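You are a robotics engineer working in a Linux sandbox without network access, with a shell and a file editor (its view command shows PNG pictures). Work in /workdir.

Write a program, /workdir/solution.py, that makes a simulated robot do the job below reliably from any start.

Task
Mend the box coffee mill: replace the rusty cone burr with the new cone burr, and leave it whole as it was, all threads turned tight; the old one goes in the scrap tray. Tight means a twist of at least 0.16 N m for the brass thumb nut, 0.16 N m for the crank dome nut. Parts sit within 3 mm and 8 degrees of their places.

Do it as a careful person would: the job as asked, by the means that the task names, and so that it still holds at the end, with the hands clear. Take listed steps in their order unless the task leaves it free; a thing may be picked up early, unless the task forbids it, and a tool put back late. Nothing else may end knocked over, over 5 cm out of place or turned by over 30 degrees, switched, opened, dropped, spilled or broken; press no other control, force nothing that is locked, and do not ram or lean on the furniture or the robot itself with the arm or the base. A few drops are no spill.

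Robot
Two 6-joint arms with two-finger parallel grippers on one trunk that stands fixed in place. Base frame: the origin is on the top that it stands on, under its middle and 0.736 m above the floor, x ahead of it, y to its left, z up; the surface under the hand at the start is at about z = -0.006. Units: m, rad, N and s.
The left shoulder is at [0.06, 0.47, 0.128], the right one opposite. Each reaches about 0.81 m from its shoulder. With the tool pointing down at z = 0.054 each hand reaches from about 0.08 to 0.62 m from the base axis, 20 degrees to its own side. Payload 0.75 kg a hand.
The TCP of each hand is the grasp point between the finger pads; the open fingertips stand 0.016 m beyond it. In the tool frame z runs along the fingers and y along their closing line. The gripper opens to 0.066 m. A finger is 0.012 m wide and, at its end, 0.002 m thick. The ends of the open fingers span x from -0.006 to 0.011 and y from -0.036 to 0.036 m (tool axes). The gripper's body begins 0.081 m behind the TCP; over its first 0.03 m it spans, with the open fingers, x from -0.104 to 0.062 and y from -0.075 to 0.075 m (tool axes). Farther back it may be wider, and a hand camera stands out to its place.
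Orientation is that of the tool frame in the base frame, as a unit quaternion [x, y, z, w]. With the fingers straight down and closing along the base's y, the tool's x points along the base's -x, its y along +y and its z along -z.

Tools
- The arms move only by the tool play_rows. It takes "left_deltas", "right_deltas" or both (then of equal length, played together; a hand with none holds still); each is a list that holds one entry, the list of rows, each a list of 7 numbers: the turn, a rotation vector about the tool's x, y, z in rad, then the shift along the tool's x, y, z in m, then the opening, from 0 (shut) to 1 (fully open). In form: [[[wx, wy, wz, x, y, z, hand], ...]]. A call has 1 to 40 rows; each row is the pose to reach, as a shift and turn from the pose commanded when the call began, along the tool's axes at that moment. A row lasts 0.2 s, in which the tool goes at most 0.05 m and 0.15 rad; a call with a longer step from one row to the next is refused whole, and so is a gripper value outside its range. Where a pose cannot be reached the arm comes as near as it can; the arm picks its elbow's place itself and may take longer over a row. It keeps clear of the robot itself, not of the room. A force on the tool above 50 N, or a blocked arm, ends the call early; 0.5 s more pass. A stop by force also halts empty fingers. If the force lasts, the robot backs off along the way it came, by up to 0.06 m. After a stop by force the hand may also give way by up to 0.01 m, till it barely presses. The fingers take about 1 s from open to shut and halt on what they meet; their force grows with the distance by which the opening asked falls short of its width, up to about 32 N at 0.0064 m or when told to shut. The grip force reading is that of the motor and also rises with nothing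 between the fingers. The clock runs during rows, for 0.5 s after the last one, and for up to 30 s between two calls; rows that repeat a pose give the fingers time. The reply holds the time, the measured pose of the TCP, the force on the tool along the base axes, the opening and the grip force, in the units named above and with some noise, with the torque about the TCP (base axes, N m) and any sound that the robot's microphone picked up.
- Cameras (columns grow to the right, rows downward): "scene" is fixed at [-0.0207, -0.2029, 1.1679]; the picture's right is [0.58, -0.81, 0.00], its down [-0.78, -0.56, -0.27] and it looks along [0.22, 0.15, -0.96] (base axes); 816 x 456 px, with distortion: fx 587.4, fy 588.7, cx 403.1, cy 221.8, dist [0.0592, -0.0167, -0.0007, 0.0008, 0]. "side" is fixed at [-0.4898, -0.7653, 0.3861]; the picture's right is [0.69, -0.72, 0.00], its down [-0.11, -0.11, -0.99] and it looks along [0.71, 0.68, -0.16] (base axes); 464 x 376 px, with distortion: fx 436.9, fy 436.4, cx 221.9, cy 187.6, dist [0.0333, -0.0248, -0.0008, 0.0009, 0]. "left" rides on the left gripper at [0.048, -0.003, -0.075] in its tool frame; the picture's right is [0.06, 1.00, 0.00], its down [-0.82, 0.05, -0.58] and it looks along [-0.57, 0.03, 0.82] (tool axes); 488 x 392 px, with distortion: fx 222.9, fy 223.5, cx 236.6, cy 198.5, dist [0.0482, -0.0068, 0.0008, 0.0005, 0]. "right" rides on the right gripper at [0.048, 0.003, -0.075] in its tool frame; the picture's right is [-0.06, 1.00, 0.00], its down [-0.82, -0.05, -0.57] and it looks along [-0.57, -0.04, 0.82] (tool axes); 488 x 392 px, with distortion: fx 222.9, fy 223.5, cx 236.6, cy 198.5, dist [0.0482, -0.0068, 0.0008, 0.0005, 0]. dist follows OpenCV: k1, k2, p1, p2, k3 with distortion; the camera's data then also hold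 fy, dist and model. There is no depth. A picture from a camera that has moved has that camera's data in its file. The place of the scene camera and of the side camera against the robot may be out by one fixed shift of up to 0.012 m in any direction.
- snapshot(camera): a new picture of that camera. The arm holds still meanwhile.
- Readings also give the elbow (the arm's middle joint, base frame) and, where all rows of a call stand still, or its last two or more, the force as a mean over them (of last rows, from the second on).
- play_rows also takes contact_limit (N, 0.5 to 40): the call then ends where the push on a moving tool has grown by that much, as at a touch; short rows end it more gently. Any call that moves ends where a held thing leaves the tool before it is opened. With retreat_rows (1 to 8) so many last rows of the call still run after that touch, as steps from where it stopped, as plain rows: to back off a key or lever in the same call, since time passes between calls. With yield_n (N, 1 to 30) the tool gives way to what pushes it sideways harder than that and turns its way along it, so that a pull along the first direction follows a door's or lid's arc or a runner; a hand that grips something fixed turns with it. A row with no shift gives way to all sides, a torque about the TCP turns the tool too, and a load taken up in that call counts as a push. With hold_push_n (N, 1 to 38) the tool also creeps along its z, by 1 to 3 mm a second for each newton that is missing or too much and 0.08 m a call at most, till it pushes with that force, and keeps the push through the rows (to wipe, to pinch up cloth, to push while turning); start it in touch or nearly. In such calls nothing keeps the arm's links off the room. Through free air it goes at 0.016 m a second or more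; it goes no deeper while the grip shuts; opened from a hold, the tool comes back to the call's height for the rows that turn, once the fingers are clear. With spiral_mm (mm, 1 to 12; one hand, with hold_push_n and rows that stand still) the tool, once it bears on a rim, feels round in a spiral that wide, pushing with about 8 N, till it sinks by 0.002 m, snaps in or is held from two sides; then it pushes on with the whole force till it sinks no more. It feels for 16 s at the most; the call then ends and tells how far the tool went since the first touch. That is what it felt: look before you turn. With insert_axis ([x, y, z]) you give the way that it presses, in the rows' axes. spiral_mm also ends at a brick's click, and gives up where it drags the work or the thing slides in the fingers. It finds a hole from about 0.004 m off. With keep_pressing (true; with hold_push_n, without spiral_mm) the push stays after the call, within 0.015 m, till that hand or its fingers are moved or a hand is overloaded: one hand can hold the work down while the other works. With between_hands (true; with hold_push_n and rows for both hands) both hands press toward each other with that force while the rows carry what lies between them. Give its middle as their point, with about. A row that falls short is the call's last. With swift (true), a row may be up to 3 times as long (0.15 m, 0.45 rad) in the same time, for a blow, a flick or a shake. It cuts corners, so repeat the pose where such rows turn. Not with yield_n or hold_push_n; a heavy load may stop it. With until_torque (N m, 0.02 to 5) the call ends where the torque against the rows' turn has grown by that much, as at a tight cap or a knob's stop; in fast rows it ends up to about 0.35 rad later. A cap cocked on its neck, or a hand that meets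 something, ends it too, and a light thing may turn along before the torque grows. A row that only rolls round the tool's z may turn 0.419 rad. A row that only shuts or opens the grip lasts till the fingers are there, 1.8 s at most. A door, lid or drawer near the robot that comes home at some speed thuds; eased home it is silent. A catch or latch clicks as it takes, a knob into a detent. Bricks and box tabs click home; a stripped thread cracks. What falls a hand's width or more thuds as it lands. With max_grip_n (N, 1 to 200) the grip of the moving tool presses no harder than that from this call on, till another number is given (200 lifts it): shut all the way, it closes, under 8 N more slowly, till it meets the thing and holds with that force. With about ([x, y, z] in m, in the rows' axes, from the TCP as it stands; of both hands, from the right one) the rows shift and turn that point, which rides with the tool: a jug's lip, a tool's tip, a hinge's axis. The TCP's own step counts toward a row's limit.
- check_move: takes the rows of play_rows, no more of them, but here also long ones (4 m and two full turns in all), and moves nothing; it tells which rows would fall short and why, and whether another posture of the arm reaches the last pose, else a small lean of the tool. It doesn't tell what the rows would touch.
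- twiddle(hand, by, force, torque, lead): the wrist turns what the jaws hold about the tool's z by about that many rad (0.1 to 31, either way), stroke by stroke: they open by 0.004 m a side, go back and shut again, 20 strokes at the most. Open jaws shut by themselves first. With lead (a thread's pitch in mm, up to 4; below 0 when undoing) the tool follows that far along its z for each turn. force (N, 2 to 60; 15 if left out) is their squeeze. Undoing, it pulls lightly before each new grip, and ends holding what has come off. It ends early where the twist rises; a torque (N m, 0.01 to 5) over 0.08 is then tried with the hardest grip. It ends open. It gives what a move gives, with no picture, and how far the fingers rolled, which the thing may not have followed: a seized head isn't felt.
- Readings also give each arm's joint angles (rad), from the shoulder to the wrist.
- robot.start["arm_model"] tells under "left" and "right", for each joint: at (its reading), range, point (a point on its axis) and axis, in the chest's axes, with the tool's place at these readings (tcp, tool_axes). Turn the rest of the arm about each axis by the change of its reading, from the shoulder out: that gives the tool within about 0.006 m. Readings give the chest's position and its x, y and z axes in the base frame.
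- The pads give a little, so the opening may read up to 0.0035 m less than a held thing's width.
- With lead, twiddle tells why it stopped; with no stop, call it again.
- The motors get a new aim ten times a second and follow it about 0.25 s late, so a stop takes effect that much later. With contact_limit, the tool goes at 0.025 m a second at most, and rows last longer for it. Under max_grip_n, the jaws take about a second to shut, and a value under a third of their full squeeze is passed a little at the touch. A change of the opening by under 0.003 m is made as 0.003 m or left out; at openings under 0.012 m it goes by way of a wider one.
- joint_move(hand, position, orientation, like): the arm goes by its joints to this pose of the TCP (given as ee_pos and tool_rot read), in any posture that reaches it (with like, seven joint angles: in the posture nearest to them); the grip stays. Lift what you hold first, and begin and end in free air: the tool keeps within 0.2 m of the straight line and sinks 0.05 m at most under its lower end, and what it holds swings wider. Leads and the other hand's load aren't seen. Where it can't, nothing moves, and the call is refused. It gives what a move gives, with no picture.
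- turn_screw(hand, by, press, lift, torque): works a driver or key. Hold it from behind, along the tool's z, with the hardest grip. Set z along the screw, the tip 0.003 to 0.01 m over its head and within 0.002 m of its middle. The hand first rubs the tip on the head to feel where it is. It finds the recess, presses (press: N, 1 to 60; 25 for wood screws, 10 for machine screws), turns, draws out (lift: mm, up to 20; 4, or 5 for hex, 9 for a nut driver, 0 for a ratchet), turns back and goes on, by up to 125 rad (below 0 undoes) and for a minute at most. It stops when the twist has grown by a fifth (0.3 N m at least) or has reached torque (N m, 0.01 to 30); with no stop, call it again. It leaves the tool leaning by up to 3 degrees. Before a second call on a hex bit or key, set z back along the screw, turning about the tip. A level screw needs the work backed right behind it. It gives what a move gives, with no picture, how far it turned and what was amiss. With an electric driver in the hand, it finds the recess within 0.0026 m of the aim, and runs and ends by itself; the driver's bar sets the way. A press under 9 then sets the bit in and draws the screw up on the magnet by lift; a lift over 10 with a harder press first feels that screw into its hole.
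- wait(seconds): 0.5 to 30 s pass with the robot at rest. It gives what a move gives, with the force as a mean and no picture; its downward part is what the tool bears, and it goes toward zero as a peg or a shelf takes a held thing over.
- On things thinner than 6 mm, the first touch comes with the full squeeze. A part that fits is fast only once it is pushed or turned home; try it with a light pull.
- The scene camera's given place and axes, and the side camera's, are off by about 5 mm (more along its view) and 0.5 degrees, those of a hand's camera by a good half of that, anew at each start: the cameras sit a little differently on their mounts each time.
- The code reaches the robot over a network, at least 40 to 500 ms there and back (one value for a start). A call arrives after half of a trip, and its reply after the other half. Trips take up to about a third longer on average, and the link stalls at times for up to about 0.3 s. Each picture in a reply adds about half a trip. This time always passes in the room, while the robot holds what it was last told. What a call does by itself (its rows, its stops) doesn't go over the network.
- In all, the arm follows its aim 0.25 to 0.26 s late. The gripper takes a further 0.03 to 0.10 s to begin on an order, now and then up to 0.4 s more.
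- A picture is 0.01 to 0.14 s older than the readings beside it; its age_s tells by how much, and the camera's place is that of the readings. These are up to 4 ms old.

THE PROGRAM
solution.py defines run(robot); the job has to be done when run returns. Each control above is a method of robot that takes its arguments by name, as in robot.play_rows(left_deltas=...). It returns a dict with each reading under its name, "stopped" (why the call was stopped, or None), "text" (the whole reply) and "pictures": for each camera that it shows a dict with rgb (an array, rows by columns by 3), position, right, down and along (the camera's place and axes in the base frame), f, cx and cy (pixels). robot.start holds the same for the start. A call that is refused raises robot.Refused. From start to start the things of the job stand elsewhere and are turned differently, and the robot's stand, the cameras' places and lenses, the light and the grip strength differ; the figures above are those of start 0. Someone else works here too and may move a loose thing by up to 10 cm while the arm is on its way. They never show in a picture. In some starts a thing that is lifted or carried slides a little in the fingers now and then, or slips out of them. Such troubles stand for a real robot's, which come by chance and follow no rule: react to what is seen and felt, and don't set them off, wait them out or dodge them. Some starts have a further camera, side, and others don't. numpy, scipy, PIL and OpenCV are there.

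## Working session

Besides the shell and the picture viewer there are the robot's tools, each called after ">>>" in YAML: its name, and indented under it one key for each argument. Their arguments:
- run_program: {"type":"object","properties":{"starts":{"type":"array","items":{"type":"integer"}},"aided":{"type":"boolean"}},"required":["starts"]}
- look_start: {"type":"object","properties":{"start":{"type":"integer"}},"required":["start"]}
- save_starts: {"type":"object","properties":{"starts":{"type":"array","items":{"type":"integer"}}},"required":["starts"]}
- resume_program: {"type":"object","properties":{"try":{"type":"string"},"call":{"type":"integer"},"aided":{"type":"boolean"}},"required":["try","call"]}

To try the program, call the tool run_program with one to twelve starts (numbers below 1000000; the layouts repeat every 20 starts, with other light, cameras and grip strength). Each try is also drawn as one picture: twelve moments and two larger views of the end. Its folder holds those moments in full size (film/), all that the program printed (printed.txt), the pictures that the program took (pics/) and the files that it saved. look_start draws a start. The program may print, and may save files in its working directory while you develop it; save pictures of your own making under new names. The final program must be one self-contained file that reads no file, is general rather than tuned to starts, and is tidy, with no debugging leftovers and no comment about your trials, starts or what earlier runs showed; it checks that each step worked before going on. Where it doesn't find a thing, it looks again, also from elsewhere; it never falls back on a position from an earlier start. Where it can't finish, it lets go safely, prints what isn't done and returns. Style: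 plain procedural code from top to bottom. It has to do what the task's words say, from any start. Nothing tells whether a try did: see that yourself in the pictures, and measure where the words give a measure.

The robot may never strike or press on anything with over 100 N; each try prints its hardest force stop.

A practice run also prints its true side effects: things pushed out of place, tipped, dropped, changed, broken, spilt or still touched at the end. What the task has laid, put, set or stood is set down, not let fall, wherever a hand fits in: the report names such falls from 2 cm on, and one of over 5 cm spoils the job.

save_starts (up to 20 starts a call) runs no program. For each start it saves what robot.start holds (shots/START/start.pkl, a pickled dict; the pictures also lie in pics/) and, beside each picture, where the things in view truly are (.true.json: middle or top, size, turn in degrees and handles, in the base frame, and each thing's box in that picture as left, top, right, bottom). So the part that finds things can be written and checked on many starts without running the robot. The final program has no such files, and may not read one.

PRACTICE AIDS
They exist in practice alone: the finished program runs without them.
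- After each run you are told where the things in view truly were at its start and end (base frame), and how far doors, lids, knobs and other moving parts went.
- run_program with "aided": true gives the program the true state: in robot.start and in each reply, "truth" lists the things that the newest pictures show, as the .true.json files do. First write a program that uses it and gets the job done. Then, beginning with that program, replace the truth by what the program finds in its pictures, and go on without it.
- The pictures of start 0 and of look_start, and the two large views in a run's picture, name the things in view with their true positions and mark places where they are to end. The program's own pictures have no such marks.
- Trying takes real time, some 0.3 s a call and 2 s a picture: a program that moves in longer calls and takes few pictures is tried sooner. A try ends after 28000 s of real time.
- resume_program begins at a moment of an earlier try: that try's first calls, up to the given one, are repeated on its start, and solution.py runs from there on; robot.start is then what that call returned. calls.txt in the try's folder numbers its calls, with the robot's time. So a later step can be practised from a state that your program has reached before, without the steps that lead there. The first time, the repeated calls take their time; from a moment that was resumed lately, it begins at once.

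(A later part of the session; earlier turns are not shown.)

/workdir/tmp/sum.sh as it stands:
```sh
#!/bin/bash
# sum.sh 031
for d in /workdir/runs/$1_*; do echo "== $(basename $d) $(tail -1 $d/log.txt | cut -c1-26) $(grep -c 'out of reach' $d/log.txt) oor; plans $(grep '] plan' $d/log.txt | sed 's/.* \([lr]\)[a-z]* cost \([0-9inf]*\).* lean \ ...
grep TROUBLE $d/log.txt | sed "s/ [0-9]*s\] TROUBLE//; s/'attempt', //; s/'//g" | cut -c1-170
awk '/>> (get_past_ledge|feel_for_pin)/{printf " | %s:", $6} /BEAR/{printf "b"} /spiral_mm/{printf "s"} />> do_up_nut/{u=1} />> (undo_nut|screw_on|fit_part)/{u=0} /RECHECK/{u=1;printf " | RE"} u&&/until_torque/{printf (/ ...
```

>>> run_program:
  starts: [121,124,125,126,127,128,129,131,132,122,134,137]

```text
start 121: the program ran to its end; ended at 2363 s after 1109 calls; force stops 0; side effects: none; picture: runs/052_start121/film.png
truly, at the start (base frame, m): new cone burr middle [0.175, -0.179, 0.014], turned -164.0 degrees; ring burr middle [0.236, -0.037, 0.11], turned -95.0 degrees; bean hopper middle [0.236, -0.037, 0.129], turned -50.0 degrees; mill crank middle [0.188, -0.033, 0.192], turned 175.0 degrees; brass thumb nut middle [0.186, 0.023, 0.135], turned 175.0 degrees; brass thumb nut middle [0.286, -0.098, 0.134], turned -168.0 degrees; crank dome nut middle [0.236, -0.037, 0.194], turned -95.0 degrees; rusty cone burr middle [0.236, -0.037, 0.114], turned -95.0 degrees; scrap top [0.343, 0.215, 0.001], turned -115.0 degrees; box coffee mill middle [0.236, -0.037, 0.096], turned -95.0 degrees; coffee mill leaflet middle [0.462, -0.353, 0.136], turned -99.0 degrees; box mill drawer middle [0.221, -0.036, 0.028], slid to 0.0 (shut 0.0, open 0.079); scrap tray middle [0.343, 0.215, 0.011], turned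 -115.0 degrees; burr card middle [0.2, -0.315, -0.001], turned -95.0 degrees; water flask middle [0.01, 0.124, 0.04], turned -104.0 degrees
truly, at the end (base frame, m): new cone burr middle [0.245, -0.038, 0.114], turned 168.0 degrees; ring burr middle [0.246, -0.039, 0.11], turned -102.0 degrees; bean hopper middle [0.245, -0.039, 0.129], turned -58.0 degrees; mill crank middle [0.198, -0.027, 0.192], turned 167.0 degrees; brass thumb nut middle [0.202, 0.028, 0.132], turned 49.0 degrees; brass thumb nut middle [0.287, -0.104, 0.133], turned 6.0 degrees; crank dome nut middle [0.245, -0.038, 0.194], turned 136.0 degrees; rusty cone burr middle [0.348, 0.213, 0.018], turned -55.0 degrees; scrap top [0.343, 0.215, 0.001], turned -115.0 degrees; coffee mill leaflet middle [0.462, -0.353, 0.136], turned -99.0 degrees; burr card middle [0.2, -0.315, -0.001], turned -95.0 degrees; scrap tray middle [0.343, 0.215, 0.011], turned -115.0 degrees
truly, parts that move: box mill drawer slides from 0 (shut) to 79 (open) mm: 0 at the start, 0 to 0 on the way, 0 at the end
Trouble: the crank is not where it was expected
Trouble: the crank is not where it was expected
Trouble: the crank is not where it was expected
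Trouble: the crank is not where it was expected
Trouble: the crank is not where it was expected
Trouble: the crank does not go on
Trouble: the crank is not where it was expected
The mill is mended.

start 124: the program ran to its end; ended at 1643 s after 821 calls; force stops 0; side effects: none; picture: runs/052_start124/film.png
truly, at the start (base frame, m): new cone burr middle [0.472, 0.077, 0.009], turned 8.0 degrees; ring burr middle [0.272, 0.018, 0.103], turned -81.0 degrees; bean hopper middle [0.272, 0.018, 0.122], turned -36.0 degrees; mill crank middle [0.226, 0.011, 0.184], turned -171.0 degrees; brass thumb nut middle [0.21, 0.064, 0.127], turned 110.0 degrees; brass thumb nut middle [0.335, -0.028, 0.127], turned -135.0 degrees; crank dome nut middle [0.272, 0.018, 0.186], turned -81.0 degrees; rusty cone burr middle [0.272, 0.018, 0.108], turned -81.0 degrees; scrap top [0.24, 0.332, -0.004], turned -42.0 degrees; scrap tray middle [0.24, 0.332, 0.006], turned -42.0 degrees; box coffee mill middle [0.272, 0.018, 0.09], turned -81.0 degrees; burr card middle [0.305, -0.26, -0.005], turned -81.0 degrees; box mill drawer middle [0.257, 0.016, 0.022], slid to 0.0 (shut 0.0, open 0.077); water flask middle [0.014, 0.12, 0.031], turned -90.0 degrees
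truly, at the end (base frame, m): new cone burr middle [0.29, 0.007, 0.108], turned 13.0 degrees; ring burr middle [0.29, 0.006, 0.103], turned -77.0 degrees; bean hopper middle [0.289, 0.007, 0.122], turned -32.0 degrees; mill crank middle [0.244, -0.003, 0.184], turned -167.0 degrees; brass thumb nut middle [0.224, 0.048, 0.125], turned 177.0 degrees; brass thumb nut middle [0.355, -0.033, 0.126], turned 16.0 degrees; crank dome nut middle [0.289, 0.008, 0.186], turned 110.0 degrees; rusty cone burr middle [0.241, 0.329, 0.012], turned 18.0 degrees; scrap top [0.24, 0.332, -0.004], turned -42.0 degrees; scrap tray middle [0.24, 0.332, 0.006], turned -42.0 degrees; burr card middle [0.305, -0.26, -0.005], turned -81.0 degrees
truly, parts that move: box mill drawer slides from 0 (shut) to 77 (open) mm: 0 at the start, 0 to 0 on the way, 0 at the end
Trouble: the new burr has slipped out of the fingers
The mill is mended.

start 125: the program ran to its end; ended at 1442 s after 716 calls; force stops 0; side effects: none; picture: runs/052_start125/film.png
truly, at the start (base frame, m): new cone burr middle [0.251, -0.35, 0.014], turned -111.0 degrees; ring burr middle [0.183, 0.024, 0.101], turned -80.0 degrees; bean hopper middle [0.183, 0.024, 0.119], turned -35.0 degrees; mill crank middle [0.14, 0.016, 0.176], turned -170.0 degrees; brass thumb nut middle [0.124, 0.065, 0.123], turned 139.0 degrees; brass thumb nut middle [0.242, -0.017, 0.123], turned 2.0 degrees; crank dome nut middle [0.183, 0.024, 0.178], turned -80.0 degrees; rusty cone burr middle [0.183, 0.024, 0.106], turned -80.0 degrees; scrap top [0.025, 0.22, 0.004], turned -70.0 degrees; box coffee mill middle [0.183, 0.024, 0.089], turned -80.0 degrees; coffee mill leaflet middle [0.467,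 -0.196, 0.142], turned -82.0 degrees; box mill drawer middle [0.169, 0.021, 0.027], slid to 0.0 (shut 0.0, open 0.071); burr card middle [0.224, -0.253, 0.001], turned -80.0 degrees; scrap tray middle [0.025, 0.22, 0.014], turned -70.0 degrees
truly, at the end (base frame, m): new cone burr middle [0.193, 0.021, 0.106], turned -86.0 degrees; ring burr middle [0.193, 0.021, 0.101], turned -85.0 degrees; bean hopper middle [0.192, 0.02, 0.119], turned -40.0 degrees; mill crank middle [0.15, 0.017, 0.176], turned -175.0 degrees; brass thumb nut middle [0.138, 0.067, 0.122], turned -119.0 degrees; brass thumb nut middle [0.248, -0.025, 0.122], turned 103.0 degrees; crank dome nut middle [0.193, 0.021, 0.178], turned -44.0 degrees; rusty cone burr middle [0.032, 0.22, 0.018], turned -174.0 degrees; scrap top [0.025, 0.22, 0.004], turned -70.0 degrees; burr card middle [0.224, -0.253, 0.001], turned -80.0 degrees; coffee mill leaflet middle [0.467, -0.196, 0.142], turned -82.0 degrees; scrap tray middle [0.025, 0.22, 0.014], turned -70.0 degrees
truly, parts that move: box mill drawer slides from 0 (shut) to 71 (open) mm: 0 at the start, 0 to 0 on the way, 0 at the end
The mill is mended.

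start 126: the program ran to its end; ended at 1706 s after 856 calls; force stops 0; side effects: none; picture: runs/052_start126/film.png
truly, at the start (base frame, m): new cone burr middle [0.364, 0.114, 0.014], turned -139.0 degrees; ring burr middle [0.176, 0.0, 0.102], turned -81.0 degrees; bean hopper middle [0.176, 0.0, 0.12], turned -36.0 degrees; mill crank middle [0.133, -0.006, 0.178], turned -171.0 degrees; brass thumb nut middle [0.118, 0.043, 0.125], turned -48.0 degrees; brass thumb nut middle [0.234, -0.042, 0.123], turned -81.0 degrees; crank dome nut middle [0.176, 0.0, 0.18], turned -81.0 degrees; rusty cone burr middle [0.176, 0.0, 0.107], turned -81.0 degrees; scrap top [0.233, 0.167, 0.003], turned -90.0 degrees; scrap tray middle [0.233, 0.167, 0.013], turned -90.0 degrees; box coffee mill middle [0.176, 0.0, 0.09], turned -81.0 degrees; coffee mill leaflet middle [0.464, -0.236, 0.134], turned -94.0 degrees; box mill drawer middle [0.162, -0.002, 0.027], slid to 0.0 (shut 0.0, open 0.072); burr card middle [0.209, -0.278, 0.001], turned -81.0 degrees
truly, at the end (base frame, m): new cone burr middle [0.196, -0.009, 0.107], turned -178.0 degrees; ring burr middle [0.196, -0.01, 0.102], turned -87.0 degrees; bean hopper middle [0.196, -0.01, 0.12], turned -43.0 degrees; mill crank middle [0.153, -0.011, 0.178], turned -178.0 degrees; brass thumb nut middle [0.143, 0.041, 0.123], turned 104.0 degrees; brass thumb nut middle [0.249, -0.058, 0.123], turned -164.0 degrees; crank dome nut middle [0.196, -0.009, 0.18], turned -164.0 degrees; rusty cone burr middle [0.233, 0.164, 0.018], turned -16.0 degrees; scrap top [0.233, 0.167, 0.003], turned -90.0 degrees; burr card middle [0.209, -0.278, 0.001], turned -81.0 degrees; coffee mill leaflet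 middle [0.464, -0.236, 0.134], turned -94.0 degrees; scrap tray middle [0.233, 0.167, 0.013], turned -90.0 degrees
truly, parts that move: box mill drawer slides from 0 (shut) to 72 (open) mm: 0 at the start, 0 to 0 on the way, 0 at the end
The mill is mended.

start 127: the program ran to its end; ended at 1575 s after 761 calls; force stops 0; side effects: none; picture: runs/052_start127/film.png
truly, at the start (base frame, m): new cone burr middle [0.222, -0.187, 0.011], turned -119.0 degrees; ring burr middle [0.247, -0.001, 0.098], turned -104.0 degrees; bean hopper middle [0.247, -0.001, 0.116], turned -59.0 degrees; mill crank middle [0.204, 0.01, 0.173], turned 166.0 degrees; brass thumb nut middle [0.21, 0.061, 0.121], turned 107.0 degrees; brass thumb nut middle [0.283, -0.063, 0.12], turned 91.0 degrees; crank dome nut middle [0.247, -0.001, 0.175], turned -104.0 degrees; rusty cone burr middle [0.247, -0.001, 0.103], turned -104.0 degrees; scrap top [0.281, 0.23, 0.0], turned -133.0 degrees; box coffee mill middle [0.247, -0.001, 0.086], turned -104.0 degrees; coffee mill leaflet middle [0.412, -0.224, 0.129], turned -104.0 degrees; box mill drawer middle [0.233, 0.003, 0.023], slid to 0.0 (shut 0.0, open 0.072); scrap tray middle [0.281, 0.23, 0.011], turned -133.0 degrees; burr card middle [0.167, -0.269, -0.002], turned -104.0 degrees; water flask middle [0.049, 0.195, 0.04], turned -113.0 degrees
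truly, at the end (base frame, m): new cone burr middle [0.273, -0.006, 0.103], turned -25.0 degrees; ring burr middle [0.273, -0.006, 0.098], turned -114.0 degrees; bean hopper middle [0.273, -0.006, 0.116], turned -69.0 degrees; mill crank middle [0.234, 0.012, 0.173], turned 155.0 degrees; brass thumb nut middle [0.248, 0.061, 0.119], turned -124.0 degrees; brass thumb nut middle [0.299, -0.073, 0.119], turned 87.0 degrees; crank dome nut middle [0.274, -0.006, 0.175], turned 98.0 degrees; rusty cone burr middle [0.286, 0.227, 0.015], turned 1.0 degrees; scrap top [0.281, 0.23, 0.0], turned -133.0 degrees; coffee mill leaflet middle [0.412, -0.224, 0.129], turned -104.0 degrees; burr card middle [0.167, -0.269, -0.002], turned -104.0 degrees; scrap tray middle [0.281, 0.23, 0.011], turned -133.0 degrees; water flask middle [0.049, 0.195, 0.04], turned -113.0 degrees
truly, parts that move: box mill drawer slides from 0 (shut) to 72 (open) mm: 0 at the start, 0 to 0 on the way, 0 at the end
The mill is mended.

start 128: the program ran to its end; ended at 1979 s after 940 calls; force stops 0; side effects: none; picture: runs/052_start128/film.png
truly, at the start (base frame, m): new cone burr middle [0.127, -0.27, 0.013], turned -134.0 degrees; ring burr middle [0.16, -0.045, 0.105], turned -60.0 degrees; bean hopper middle [0.16, -0.045, 0.124], turned -15.0 degrees; mill crank middle [0.121, -0.068, 0.185], turned -150.0 degrees; brass thumb nut middle [0.087, -0.025, 0.129], turned 118.0 degrees; brass thumb nut middle [0.234, -0.064, 0.128], turned -60.0 degrees; crank dome nut middle [0.16, -0.045, 0.187], turned -60.0 degrees; rusty cone burr middle [0.16, -0.045, 0.11], turned -60.0 degrees; scrap top [0.134, 0.172, 0.001], turned -45.0 degrees; coffee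 mill leaflet middle [0.455, -0.129, 0.133], turned -58.0 degrees; burr card middle [0.292, -0.292, -0.001], turned -60.0 degrees; box coffee mill middle [0.16, -0.045, 0.093], turned -60.0 degrees; box mill drawer middle [0.148, -0.052, 0.026], slid to 0.0 (shut 0.0, open 0.076)
truly, at the end (base frame, m): new cone burr middle [0.176, -0.034, 0.11], turned -152.0 degrees; ring burr middle [0.176, -0.036, 0.105], turned -63.0 degrees; bean hopper middle [0.176, -0.035, 0.124], turned -16.0 degrees; mill crank middle [0.135, -0.055, 0.185], turned -153.0 degrees; brass thumb nut middle [0.102, -0.013, 0.127], turned 47.0 degrees; brass thumb nut middle [0.248, -0.056, 0.128], turned -131.0 degrees; crank dome nut middle [0.175, -0.034, 0.187], turned -117.0 degrees; rusty cone burr middle [0.136, 0.162, 0.017], turned -119.0 degrees; scrap top [0.134, 0.172, 0.001], turned -45.0 degrees; burr card middle [0.292, -0.292, -0.001], turned -60.0 degrees; scrap tray middle [0.134, 0.172, 0.011], turned -45.0 degrees; coffee mill leaflet middle [0.455, -0.129, 0.133], turned -58.0 degrees
truly, parts that move: box mill drawer slides from 0 (shut) to 76 (open) mm: 0 at the start, 0 to 0.4 on the way, 0 at the end
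The mill is mended.

start 129: the program ran to its end; ended at 1761 s after 881 calls; force stops 0; side effects: none; picture: runs/052_start129/film.png
truly, at the start (base frame, m): new cone burr middle [0.314, -0.19, 0.008], turned 159.0 degrees; ring burr middle [0.187, -0.073, 0.099], turned -53.0 degrees; bean hopper middle [0.187, -0.073, 0.118], turned -8.0 degrees; mill crank middle [0.15, -0.1, 0.178], turned -143.0 degrees; brass thumb nut middle [0.113, -0.062, 0.121], turned -53.0 degrees; brass thumb nut middle [0.261, -0.084, 0.121], turned -53.0 degrees; crank dome nut middle [0.187, -0.073, 0.179], turned -53.0 degrees; rusty cone burr middle [0.187, -0.073, 0.104], turned -53.0 degrees; scrap top [0.054, 0.19, -0.004], turned -76.0 degrees; burr card middle [0.347, -0.303, -0.006], turned -53.0 degrees; box coffee mill middle [0.187, -0.073, 0.087], turned -53.0 degrees; box mill drawer middle [0.175, -0.082, 0.021], slid to 0.0 (shut 0.0, open 0.075); coffee mill leaflet middle [0.565, -0.076, 0.115], turned -55.0 degrees
truly, at the end (base frame, m): new cone burr middle [0.196, -0.076, 0.104], turned -52.0 degrees; ring burr middle [0.196, -0.077, 0.099], turned -52.0 degrees; bean hopper middle [0.196, -0.077, 0.117], turned -7.0 degrees; mill crank middle [0.16, -0.104, 0.178], turned -142.0 degrees; brass thumb nut middle [0.122, -0.068, 0.121], turned -150.0 degrees; brass thumb nut middle [0.27, -0.085, 0.121], turned 152.0 degrees; crank dome nut middle [0.196, -0.076, 0.179], turned 134.0 degrees; rusty cone burr middle [0.058, 0.192, 0.012], turned -4.0 degrees; scrap top [0.054, 0.19, -0.004], turned -76.0 degrees; burr card middle [0.347, -0.303, -0.006], turned -53.0 degrees; scrap tray middle [0.054, 0.19, 0.006], turned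 -76.0 degrees
truly, parts that move: box mill drawer slides from 0 (shut) to 75 (open) mm: 0 at the start, 0 to 0 on the way, 0 at the end
Trouble: the rusty burr has slipped out of the fingers
Trouble: the crank is not where it was expected
The mill is mended.

start 131: the program ran to its end; ended at 2062 s after 918 calls; force stops 0; side effects: none; picture: runs/052_start131/film.png
truly, at the start (base frame, m): new cone burr middle [0.173, -0.212, 0.011], turned 135.0 degrees; ring burr middle [0.207, -0.002, 0.107], turned -82.0 degrees; bean hopper middle [0.207, -0.002, 0.126], turned -37.0 degrees; mill crank middle [0.16, -0.009, 0.189], turned -172.0 degrees; brass thumb nut middle [0.144, 0.045, 0.132], turned 11.0 degrees; brass thumb nut middle [0.27, -0.049, 0.13], turned -82.0 degrees; crank dome nut middle [0.207, -0.002, 0.191], turned -82.0 degrees; rusty cone burr middle [0.207, -0.002, 0.112], turned -82.0 degrees; scrap top [0.162, 0.254, -0.001], turned -96.0 degrees; box coffee mill middle [0.207, -0.002, 0.094], turned -82.0 degrees; box mill drawer middle [0.192, -0.004, 0.025], slid to 0.0 (shut 0.0, open 0.078); scrap tray middle [0.162, 0.254, 0.01], turned -96.0 degrees; coffee mill leaflet middle [0.507, -0.26, 0.138], turned -71.0 degrees; burr card middle [0.238, -0.28, -0.003], turned -82.0 degrees; water flask middle [-0.051, 0.102, 0.036], turned -90.0 degrees
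truly, at the end (base frame, m): new cone burr middle [0.2, -0.007, 0.112], turned -85.0 degrees; ring burr middle [0.2, -0.009, 0.107], turned 39.0 degrees; bean hopper middle [0.199, -0.008, 0.126], turned -40.0 degrees; mill crank middle [0.152, -0.011, 0.189], turned -175.0 degrees; brass thumb nut middle [0.139, 0.043, 0.129], turned -146.0 degrees; brass thumb nut middle [0.259, -0.057, 0.13], turned -157.0 degrees; crank dome nut middle [0.199, -0.007, 0.191], turned -147.0 degrees; rusty cone burr middle [0.165, 0.252, 0.016], turned -36.0 degrees; scrap top [0.162, 0.254, -0.001], turned -96.0 degrees; burr card middle [0.238, -0.28, -0.003], turned -82.0 degrees; scrap tray middle [0.162, 0.254, 0.01], turned -96.0 degrees; coffee mill leaflet middle [0.507, -0.26, 0.138], turned -71.0 degrees
truly, parts that move: box mill drawer slides from 0 (shut) to 78 (open) mm: 0 at the start, 0 to 0 on the way, 0 at the end
Trouble: the ring burr is not where it was expected
The mill is mended.

start 132: the program ran to its end; ended at 4173 s after 1353 calls; force stops 1, the hardest at 50 N; side effects: none; picture: runs/052_start132/film.png
truly, at the start (base frame, m): new cone burr middle [0.074, -0.067, 0.015], turned 143.0 degrees; ring burr middle [0.191, 0.015, 0.11], turned -88.0 degrees; bean hopper middle [0.191, 0.015, 0.129], turned -43.0 degrees; mill crank middle [0.143, 0.014, 0.192], turned -178.0 degrees; brass thumb nut middle [0.134, 0.069, 0.133], turned -88.0 degrees; brass thumb nut middle [0.247, -0.038, 0.133], turned -88.0 degrees; crank dome nut middle [0.191, 0.015, 0.194], turned -88.0 degrees; rusty cone burr middle [0.191, 0.015, 0.115], turned -88.0 degrees; scrap top [0.218, 0.223, 0.003], turned -73.0 degrees;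 scrap tray middle [0.218, 0.223, 0.013], turned -73.0 degrees; box coffee mill middle [0.191, 0.015, 0.097], turned -88.0 degrees; coffee mill leaflet middle [0.444, -0.235, 0.138], turned -95.0 degrees; box mill drawer middle [0.176, 0.015, 0.029], slid to 0.0 (shut 0.0, open 0.078); burr card middle [0.188, -0.265, 0.001], turned -88.0 degrees; water flask middle [-0.053, 0.149, 0.04], turned -97.0 degrees
truly, at the end (base frame, m): new cone burr middle [0.183, 0.016, 0.115], turned 90.0 degrees; ring burr middle [0.184, 0.016, 0.11], turned -90.0 degrees; bean hopper middle [0.183, 0.016, 0.129], turned -44.0 degrees; mill crank middle [0.32, 0.424, 0.019], turned 149.0 degrees; brass thumb nut middle [0.127, 0.071, 0.133], turned 144.0 degrees; brass thumb nut middle [0.15, -0.374, 0.006], turned 160.0 degrees; crank dome nut middle [0.39, 0.305, 0.009], turned -86.0 degrees; rusty cone burr middle [0.218, 0.221, 0.019], turned -14.0 degrees; scrap top [0.218, 0.223, 0.003], turned -73.0 degrees; burr card middle [0.19, -0.265, 0.001], turned -88.0 degrees; scrap tray middle [0.218, 0.223, 0.013], turned -73.0 degrees; coffee mill leaflet middle [0.474, -0.225, 0.138], turned -91.0 degrees
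truly, parts that move: box mill drawer slides from 0 (shut) to 78 (open) mm: 0 at the start, 0 to 0 on the way, 0 at the end
Trouble: the far thumb nut has slipped out of the fingers
Trouble: the right arm cannot get there
Trouble: the far thumb nut is nowhere to be seen
Trouble: the far thumb nut is nowhere to be seen
Trouble: the far thumb nut is nowhere to be seen
Trouble: stopped in row 16 (right hand): the force on the tool passed its limit at 50 N (the readings are from after the stop); the commanded pose is now the measured one
Trouble: the right arm cannot get there
Trouble: the right arm cannot get there
Trouble: the right arm cannot get there
Trouble: the right arm cannot get there
Not done: fit the far thumb nut; fit the crank; fit the dome nut; take the hands away

start 122: the program ran to its end; ended at 1851 s after 823 calls; force stops 0; side effects: none; picture: runs/052_start122/film.png
truly, at the start (base frame, m): new cone burr middle [0.304, -0.19, 0.006], turned 173.0 degrees; ring burr middle [0.21, -0.039, 0.094], turned -91.0 degrees; bean hopper middle [0.21, -0.039, 0.112], turned -46.0 degrees; mill crank middle [0.166, -0.039, 0.17], turned 179.0 degrees; brass thumb nut middle [0.16, 0.013, 0.118], turned -58.0 degrees; brass thumb nut middle [0.261, -0.091, 0.117], turned -76.0 degrees; crank dome nut middle [0.21, -0.039, 0.172], turned -91.0 degrees; rusty cone burr middle [0.21, -0.039, 0.099], turned -91.0 degrees; scrap top [0.239, 0.245, -0.005], turned -112.0 degrees; coffee mill leaflet middle [0.473, -0.223, 0.133], turned -87.0 degrees; box coffee mill middle [0.21, -0.039, 0.082], turned -91.0 degrees; box mill drawer middle [0.196, -0.039, 0.019], slid to 0.0 (shut 0.0, open 0.073); scrap tray middle [0.239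, 0.245, 0.006], turned -112.0 degrees; burr card middle [0.196, -0.319, -0.007], turned -91.0 degrees; water flask middle [-0.028, 0.105, 0.03], turned -99.0 degrees
truly, at the end (base frame, m): new cone burr middle [0.226, -0.056, 0.099], turned 78.0 degrees; ring burr middle [0.227, -0.057, 0.094], turned -106.0 degrees; bean hopper middle [0.226, -0.057, 0.112], turned -57.0 degrees; mill crank middle [0.183, -0.047, 0.17], turned 167.0 degrees; brass thumb nut middle [0.186, 0.004, 0.115], turned 1.0 degrees; brass thumb nut middle [0.266, -0.117, 0.116], turned 180.0 degrees; crank dome nut middle [0.226, -0.056, 0.172], turned 47.0 degrees; rusty cone burr middle [0.237, 0.243, 0.01], turned -43.0 degrees; scrap top [0.239, 0.245, -0.005], turned -112.0 degrees; burr card middle [0.196, -0.319, -0.007], turned -91.0 degrees; scrap tray middle [0.239, 0.245, 0.006], turned -112.0 degrees; coffee mill leaflet middle [0.473, -0.223, 0.133], turned -87.0 degrees
truly, parts that move: box mill drawer slides from 0 (shut) to 73 (open) mm: 0 at the start, 0 to 0 on the way, 0 at the end
The mill is mended.

start 134: the program ran to its end; ended at 1801 s after 802 calls; force stops 0; side effects: none; picture: runs/052_start134/film.png
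truly, at the start (base frame, m): new cone burr middle [0.165, -0.194, 0.011], turned -77.0 degrees; ring burr middle [0.207, -0.017, 0.1], turned -98.0 degrees; bean hopper middle [0.207, -0.017, 0.118], turned -53.0 degrees; mill crank middle [0.163, -0.011, 0.176], turned 172.0 degrees; brass thumb nut middle [0.164, 0.041, 0.122], turned -98.0 degrees; brass thumb nut middle [0.251, -0.076, 0.122], turned -98.0 degrees; crank dome nut middle [0.207, -0.017, 0.178], turned -98.0 degrees; rusty cone burr middle [0.207, -0.017, 0.105], turned -98.0 degrees; scrap top [0.18, 0.264, 0.0], turned -69.0 degrees; box coffee mill middle [0.207, -0.017, 0.088], turned -98.0 degrees; box mill drawer middle [0.193, -0.015, 0.024], slid to 0.0 (shut 0.0, open 0.073); coffee mill leaflet middle [0.446, -0.281, 0.125], turned -101.0 degrees; scrap tray middle [0.18, 0.264, 0.01], turned -69.0 degrees; burr card middle [0.157, -0.293, -0.002], turned -98.0 degrees; water flask middle [-0.01, 0.156, 0.041], turned -107.0 degrees
truly, at the end (base frame, m): new cone burr middle [0.201, -0.017, 0.105], turned -98.0 degrees; ring burr middle [0.202, -0.017, 0.1], turned -100.0 degrees; bean hopper middle [0.201, -0.017, 0.118], turned -56.0 degrees; mill crank middle [0.158, -0.009, 0.176], turned 170.0 degrees; brass thumb nut middle [0.16, 0.043, 0.121], turned 19.0 degrees; brass thumb nut middle [0.242, -0.077, 0.122], turned -45.0 degrees; crank dome nut middle [0.201, -0.017, 0.178], turned 34.0 degrees; rusty cone burr middle [0.185, 0.263, 0.015], turned -144.0 degrees; scrap top [0.18, 0.264, 0.0], turned -69.0 degrees; coffee mill leaflet middle [0.446, -0.281, 0.125], turned -101.0 degrees; burr card middle [0.157, -0.293, -0.002], turned -98.0 degrees; scrap tray middle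 [0.18, 0.264, 0.01], turned -69.0 degrees
truly, parts that move: box mill drawer slides from 0 (shut) to 73 (open) mm: 0 at the start, 0 to 0 on the way, 0 at the end
Trouble: the crank has slipped out of the fingers
The mill is mended.

start 137: the program ran to its end; ended at 2161 s after 951 calls; force stops 0; side effects: none; picture: runs/052_start137/film.png
truly, at the start (base frame, m): new cone burr middle [0.292, -0.073, 0.012], turned -90.0 degrees; ring burr middle [0.235, 0.042, 0.1], turned -76.0 degrees; bean hopper middle [0.235, 0.042, 0.118], turned -31.0 degrees; mill crank middle [0.192, 0.031, 0.176], turned -166.0 degrees; brass thumb nut middle [0.173, 0.079, 0.122], turned -76.0 degrees; brass thumb nut middle [0.298, 0.005, 0.122], turned -76.0 degrees; crank dome nut middle [0.235, 0.042, 0.178], turned -76.0 degrees; rusty cone burr middle [0.235, 0.042, 0.105], turned -76.0 degrees; scrap top [0.104, 0.192, 0.001], turned -71.0 degrees; box coffee mill middle [0.235, 0.042, 0.088], turned -76.0 degrees; box mill drawer middle [0.221, 0.039, 0.025], slid to 0.0 (shut 0.0, open 0.073); scrap tray middle [0.104, 0.192, 0.012], turned -71.0 degrees; burr card middle [0.296, -0.231, -0.001], turned -76.0 degrees; water flask middle [-0.032, 0.118, 0.041], turned -84.0 degrees
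truly, at the end (base frame, m): new cone burr middle [0.249, 0.031, 0.105], turned -161.0 degrees; ring burr middle [0.25, 0.03, 0.1], turned -71.0 degrees; bean hopper middle [0.25, 0.031, 0.118], turned -26.0 degrees; mill crank middle [0.208, 0.017, 0.176], turned -161.0 degrees; brass thumb nut middle [0.184, 0.064, 0.121], turned 96.0 degrees; brass thumb nut middle [0.314, -0.001, 0.122], turned -106.0 degrees; crank dome nut middle [0.249, 0.031, 0.178], turned -90.0 degrees; rusty cone burr middle [0.106, 0.187, 0.016], turned -101.0 degrees; scrap top [0.104, 0.191, 0.001], turned -71.0 degrees; burr card middle [0.296, -0.231, -0.001], turned -76.0 degrees; scrap tray middle [0.104, 0.191, 0.012], turned -71.0 degrees
truly, parts that move: box mill drawer slides from 0 (shut) to 73 (open) mm: 0 at the start, 0 to 0 on the way, 0 at the end
Trouble: the rusty burr has slipped out of the fingers
Trouble: the crank is not where it was expected
The mill is mended.
```

```bash
cd /workdir; ls; ls runs | tail -20; wc -l src/*; tmp/sum.sh 052 2>&1 | tail -40
```

```text
__pycache__
build.sh
dev
pics
runs
shots
solution.py
src
start0
tmp
050_start113
050_start114
050_start115
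050_start116
050_start117
050_start118
050_start119
051_start112
052_start121
052_start122
052_start124
052_start125
052_start126
052_start127
052_start128
052_start129
052_start131
052_start132
052_start134
052_start137
   31 src/00_head.py
   79 src/10_pose.py
  111 src/20_model.py
  232 src/30_fit.py
  263 src/40_state.py
  187 src/50_move.py
  178 src/60_find.py
  199 src/70_plan.py
  486 src/80_work.py
  160 src/90_run.py
 1926 total
 | new:bbbbbbbbbbb | hopper:bbb | near:s...........! 0 [17 18 4 19 23 34 38] | far:s..........! 0 [12 15 18 16 17 17 18 25] 0 [18 27 28 26 25 39] | crank:b | crank:sssss | crank:ss | dome:s..........! 0 [20 36 37]
== 052_start122 [823 1851s] real 2570.1929 0 oor; plans r9 l8 l12 r16 l12/13 l13/10 l14/10 r18/10 l9/10 l10/16 l9 r12 l8 r7 
 | new:bbbb | hopper:bbbb | near:s...........! 0 [21 27 37 42] | far:s..........! 0 [11 13 19 23 19 29 27 29] 0 [30] | crank:s | dome:s..........! 0 [26 30 23 22 14 26 41]
== 052_start124 [821 1643s] real 2203.0482 0 oor; plans l9 l10 l13 r11 l14/13 r15/20 l17 l14/20 l18/10 r10/20 l13/24 l10 r9 l8 l13 
[409 the new burr has slipped out of the fingers [fit_part, bring_over, travel, play, send]
 | new:bbbbbbbbbbbbbb | hopper:bbbb | near:s........! 0 [22 32 45] | far:s........! 0 [12 9 11 9 13 14 17 20] 0 [21 34 29 31] | crank: | dome:s........! 0 [18 30 43]
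== 052_start125 [716 1442s] real 2029.0161 0 oor; plans l7 l9 l13 l14 l24/24 l13 l14 r16/20 l11/10 l13/16 l11 l11 l6 l6 
 | new:bbbbbbb | hopper:bbbb | near:s.......! 0 [25 25 26 32 14 22] 0 [4 12 33] | far:s.......! 0 [8 11 10 8 13 16 17 24] 0 [-0 20 25 24 23 31 32] | crank: | dome:s.......! 0 [24 30 32 26 18 15 13 9] 0 [36]
== 052_start126 [856 1706s] real 2339.2289 0 oor; plans l8 r9 l15 l14 r22/16 l12 l14 l13 l9 r10/16 l12 l11 r6 l7 
 | new:bbbbbbbbbbbbbbbbbbbbb | hopper:bbbbbbb | near:s..........! 0 [21 26 31 40] | far:s.........! 0 [5 8 16 15 18 16 21 25] 0 [12 16 21 27 29 23 33 32] | crank:s | dome:s..........! 0 [33 33 31]
== 052_start127 [761 1574s] real 2212.4976 0 oor; plans l8 l10 l14 r15 l21/24 r15 l15 r18/20 r10 l23/16 l16 r11 l8 l7 
 | new:bbbbbbbbbbbbbbbbbb | hopper:bbb | near:s........! 0 [15 21 30 37 43] | far:s.......! 0 [10 9 18 12 13 15 19 22] 0 [24 27 28 30 37] | crank: | dome:s........! 0 [26 35 44]
== 052_start128 [940 1979s] real 2845.2160 0 oor; plans r9 r9 l12 l19 l23/16 r16/20 l16 r14 r10/20 l7/16 l10 l14 r8 r7 
 | new:bbbbbbbbbbbbbbbbbbbbbbbb | hopper:bbbbb | near:s...........! 0 [4 9 12 4 20 22 27 34] 0 [13 5 28 30] | far:s..........! 0 [15 13 20 14 23 24 26 28] 0 [26 21 11 28 33] | crank: | dome:s..........! 0 [16 17 22 17 9 8 9 27] 0 [30 26 26 21 19 15 11 18] 0 [45]
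== 052_start129 [881 1761s] real 2368.0629 0 oor; plans r11 r13 l12 r16 r20/16 l15/20 l20/10 l22/10 r15 l10/20 r17/13 l10 r10 r9 r14 r7 
[420 the rusty burr has slipped out of the fingers [scrap, pick_up, lift_off, move, play, send]
[768 the crank is not where it was expected [fit_part, bring_over, look]
 | new:bbbbbbbbbbbbb | hopper:bbb | near:s.........! 0 [12 17 27 31 36] | far:s.......! 0 [16 7 13 13 16 14 12 7]! 0 [24 29 30 28 30] | crank: | dome:s........! 0 [13 11 2 13 12 17 26 20] 0 [31 39]
== 052_start131 [918 2062s] real 2847.9873 0 oor; plans l8 l8 r12 r16 l17/16 l15 l16 r18/20 l13/10 l23/10 l7/16 r10 r11 l6 l7 
[496 the ring burr is not where it was expected [fit_part, pick_up, reach_for, look]
 | new:bbbbbbbbb | hopper:bbbbbb | near:s...........! 0 [9 20 29 22 20 9 15 36] 0 [15 2 21 33] | far:sbs..........! 0 [10 13 11 13 12 17 15 24] 0 [17 5 16 22 24 27 32 35] | crank:s | dome:s...........! 0 [-3 17 41 50]
== 052_start132 [1353 4173s] real 4540.332 6 oor; plans l8 l9 l13 r12 r12/13 l15 l14 r32/20 l10 r10/16 l10 r39/18 r21/33 
[310 the far thumb nut has slipped out of the fingers [put_aside, set_down, travel, play, send]
[735 the right arm cannot get there [screw_on, pick_up, pick_up, reach_for, move, play, send]
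[859 the far thumb nut is nowhere to be seen [recover, find_again, find]
[999 the far thumb nut is nowhere to be seen [recover, find_again, find]
[1139 the far thumb nut is nowhere to be seen [recover, find_again, find]
[1233 stopped in row 16 (right hand): the force on the tool passed its limit at 50 N (the readings are from after the stop); the commanded pose is now the measured one [r
[1341 the right arm cannot get there [screw_on, pick_up, set_down, travel, play, send]
[1342 the right arm cannot get there [recover, clear_hands, set_down, travel, play, send]
[1343 the right arm cannot get there [recover, clear_hands, set_down, travel, play, send]
[1344 the right arm cannot get there [recover, clear_hands, set_down, travel, play, send]
 | new:bbbbbbbbbbbbbbbbbbbbbbbb | hopper:bbb | near:s..........! 0 [21 33 40]
== 052_start134 [802 1800s] real 2442.6188 0 oor; plans l8 r10 r166/56 r20/36 l14 r15 l24/13 r17/10 l15/10 r16 r11 l8/13 l10 r11 r8 l7 
[135 the crank has slipped out of the fingers [put_aside, set_down, travel, play, send]
 | new:bbbbbbb | hopper:bbb | near:s.........! 0 [19 21 26 37 33] | far:s........! 0 [7 11 15 14 17 23 26 26] 0 [26 29 34] | crank:s | dome:s........! 0 [31 33 39]
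== 052_start137 [951 2161s] real 2919.6867 0 oor; plans l7 l8 l12 r13 l22/24 l13 l15 l18/10 r20/20 l12/20 l16/24 l10 r11 l6 l10 l6 
[408 the rusty burr has slipped out of the fingers [scrap, pick_up, lift_off, move, play, send]
[831 the crank is not where it was expected [fit_part, pick_up, reach_for, look]
 | new:bbbbbbbbbbbbbbbbbbbbbbbbbbbb | hopper:bbbb | near:s..........! 0 [6 16 26 30 38] | far:s..........! 0 [7 17 18 21 25 22 30 31] 0 [13 29 37] | crank: | dome:s..........! 0 [7 19 1 11 13 23 28 22] 0 [39 36]
```

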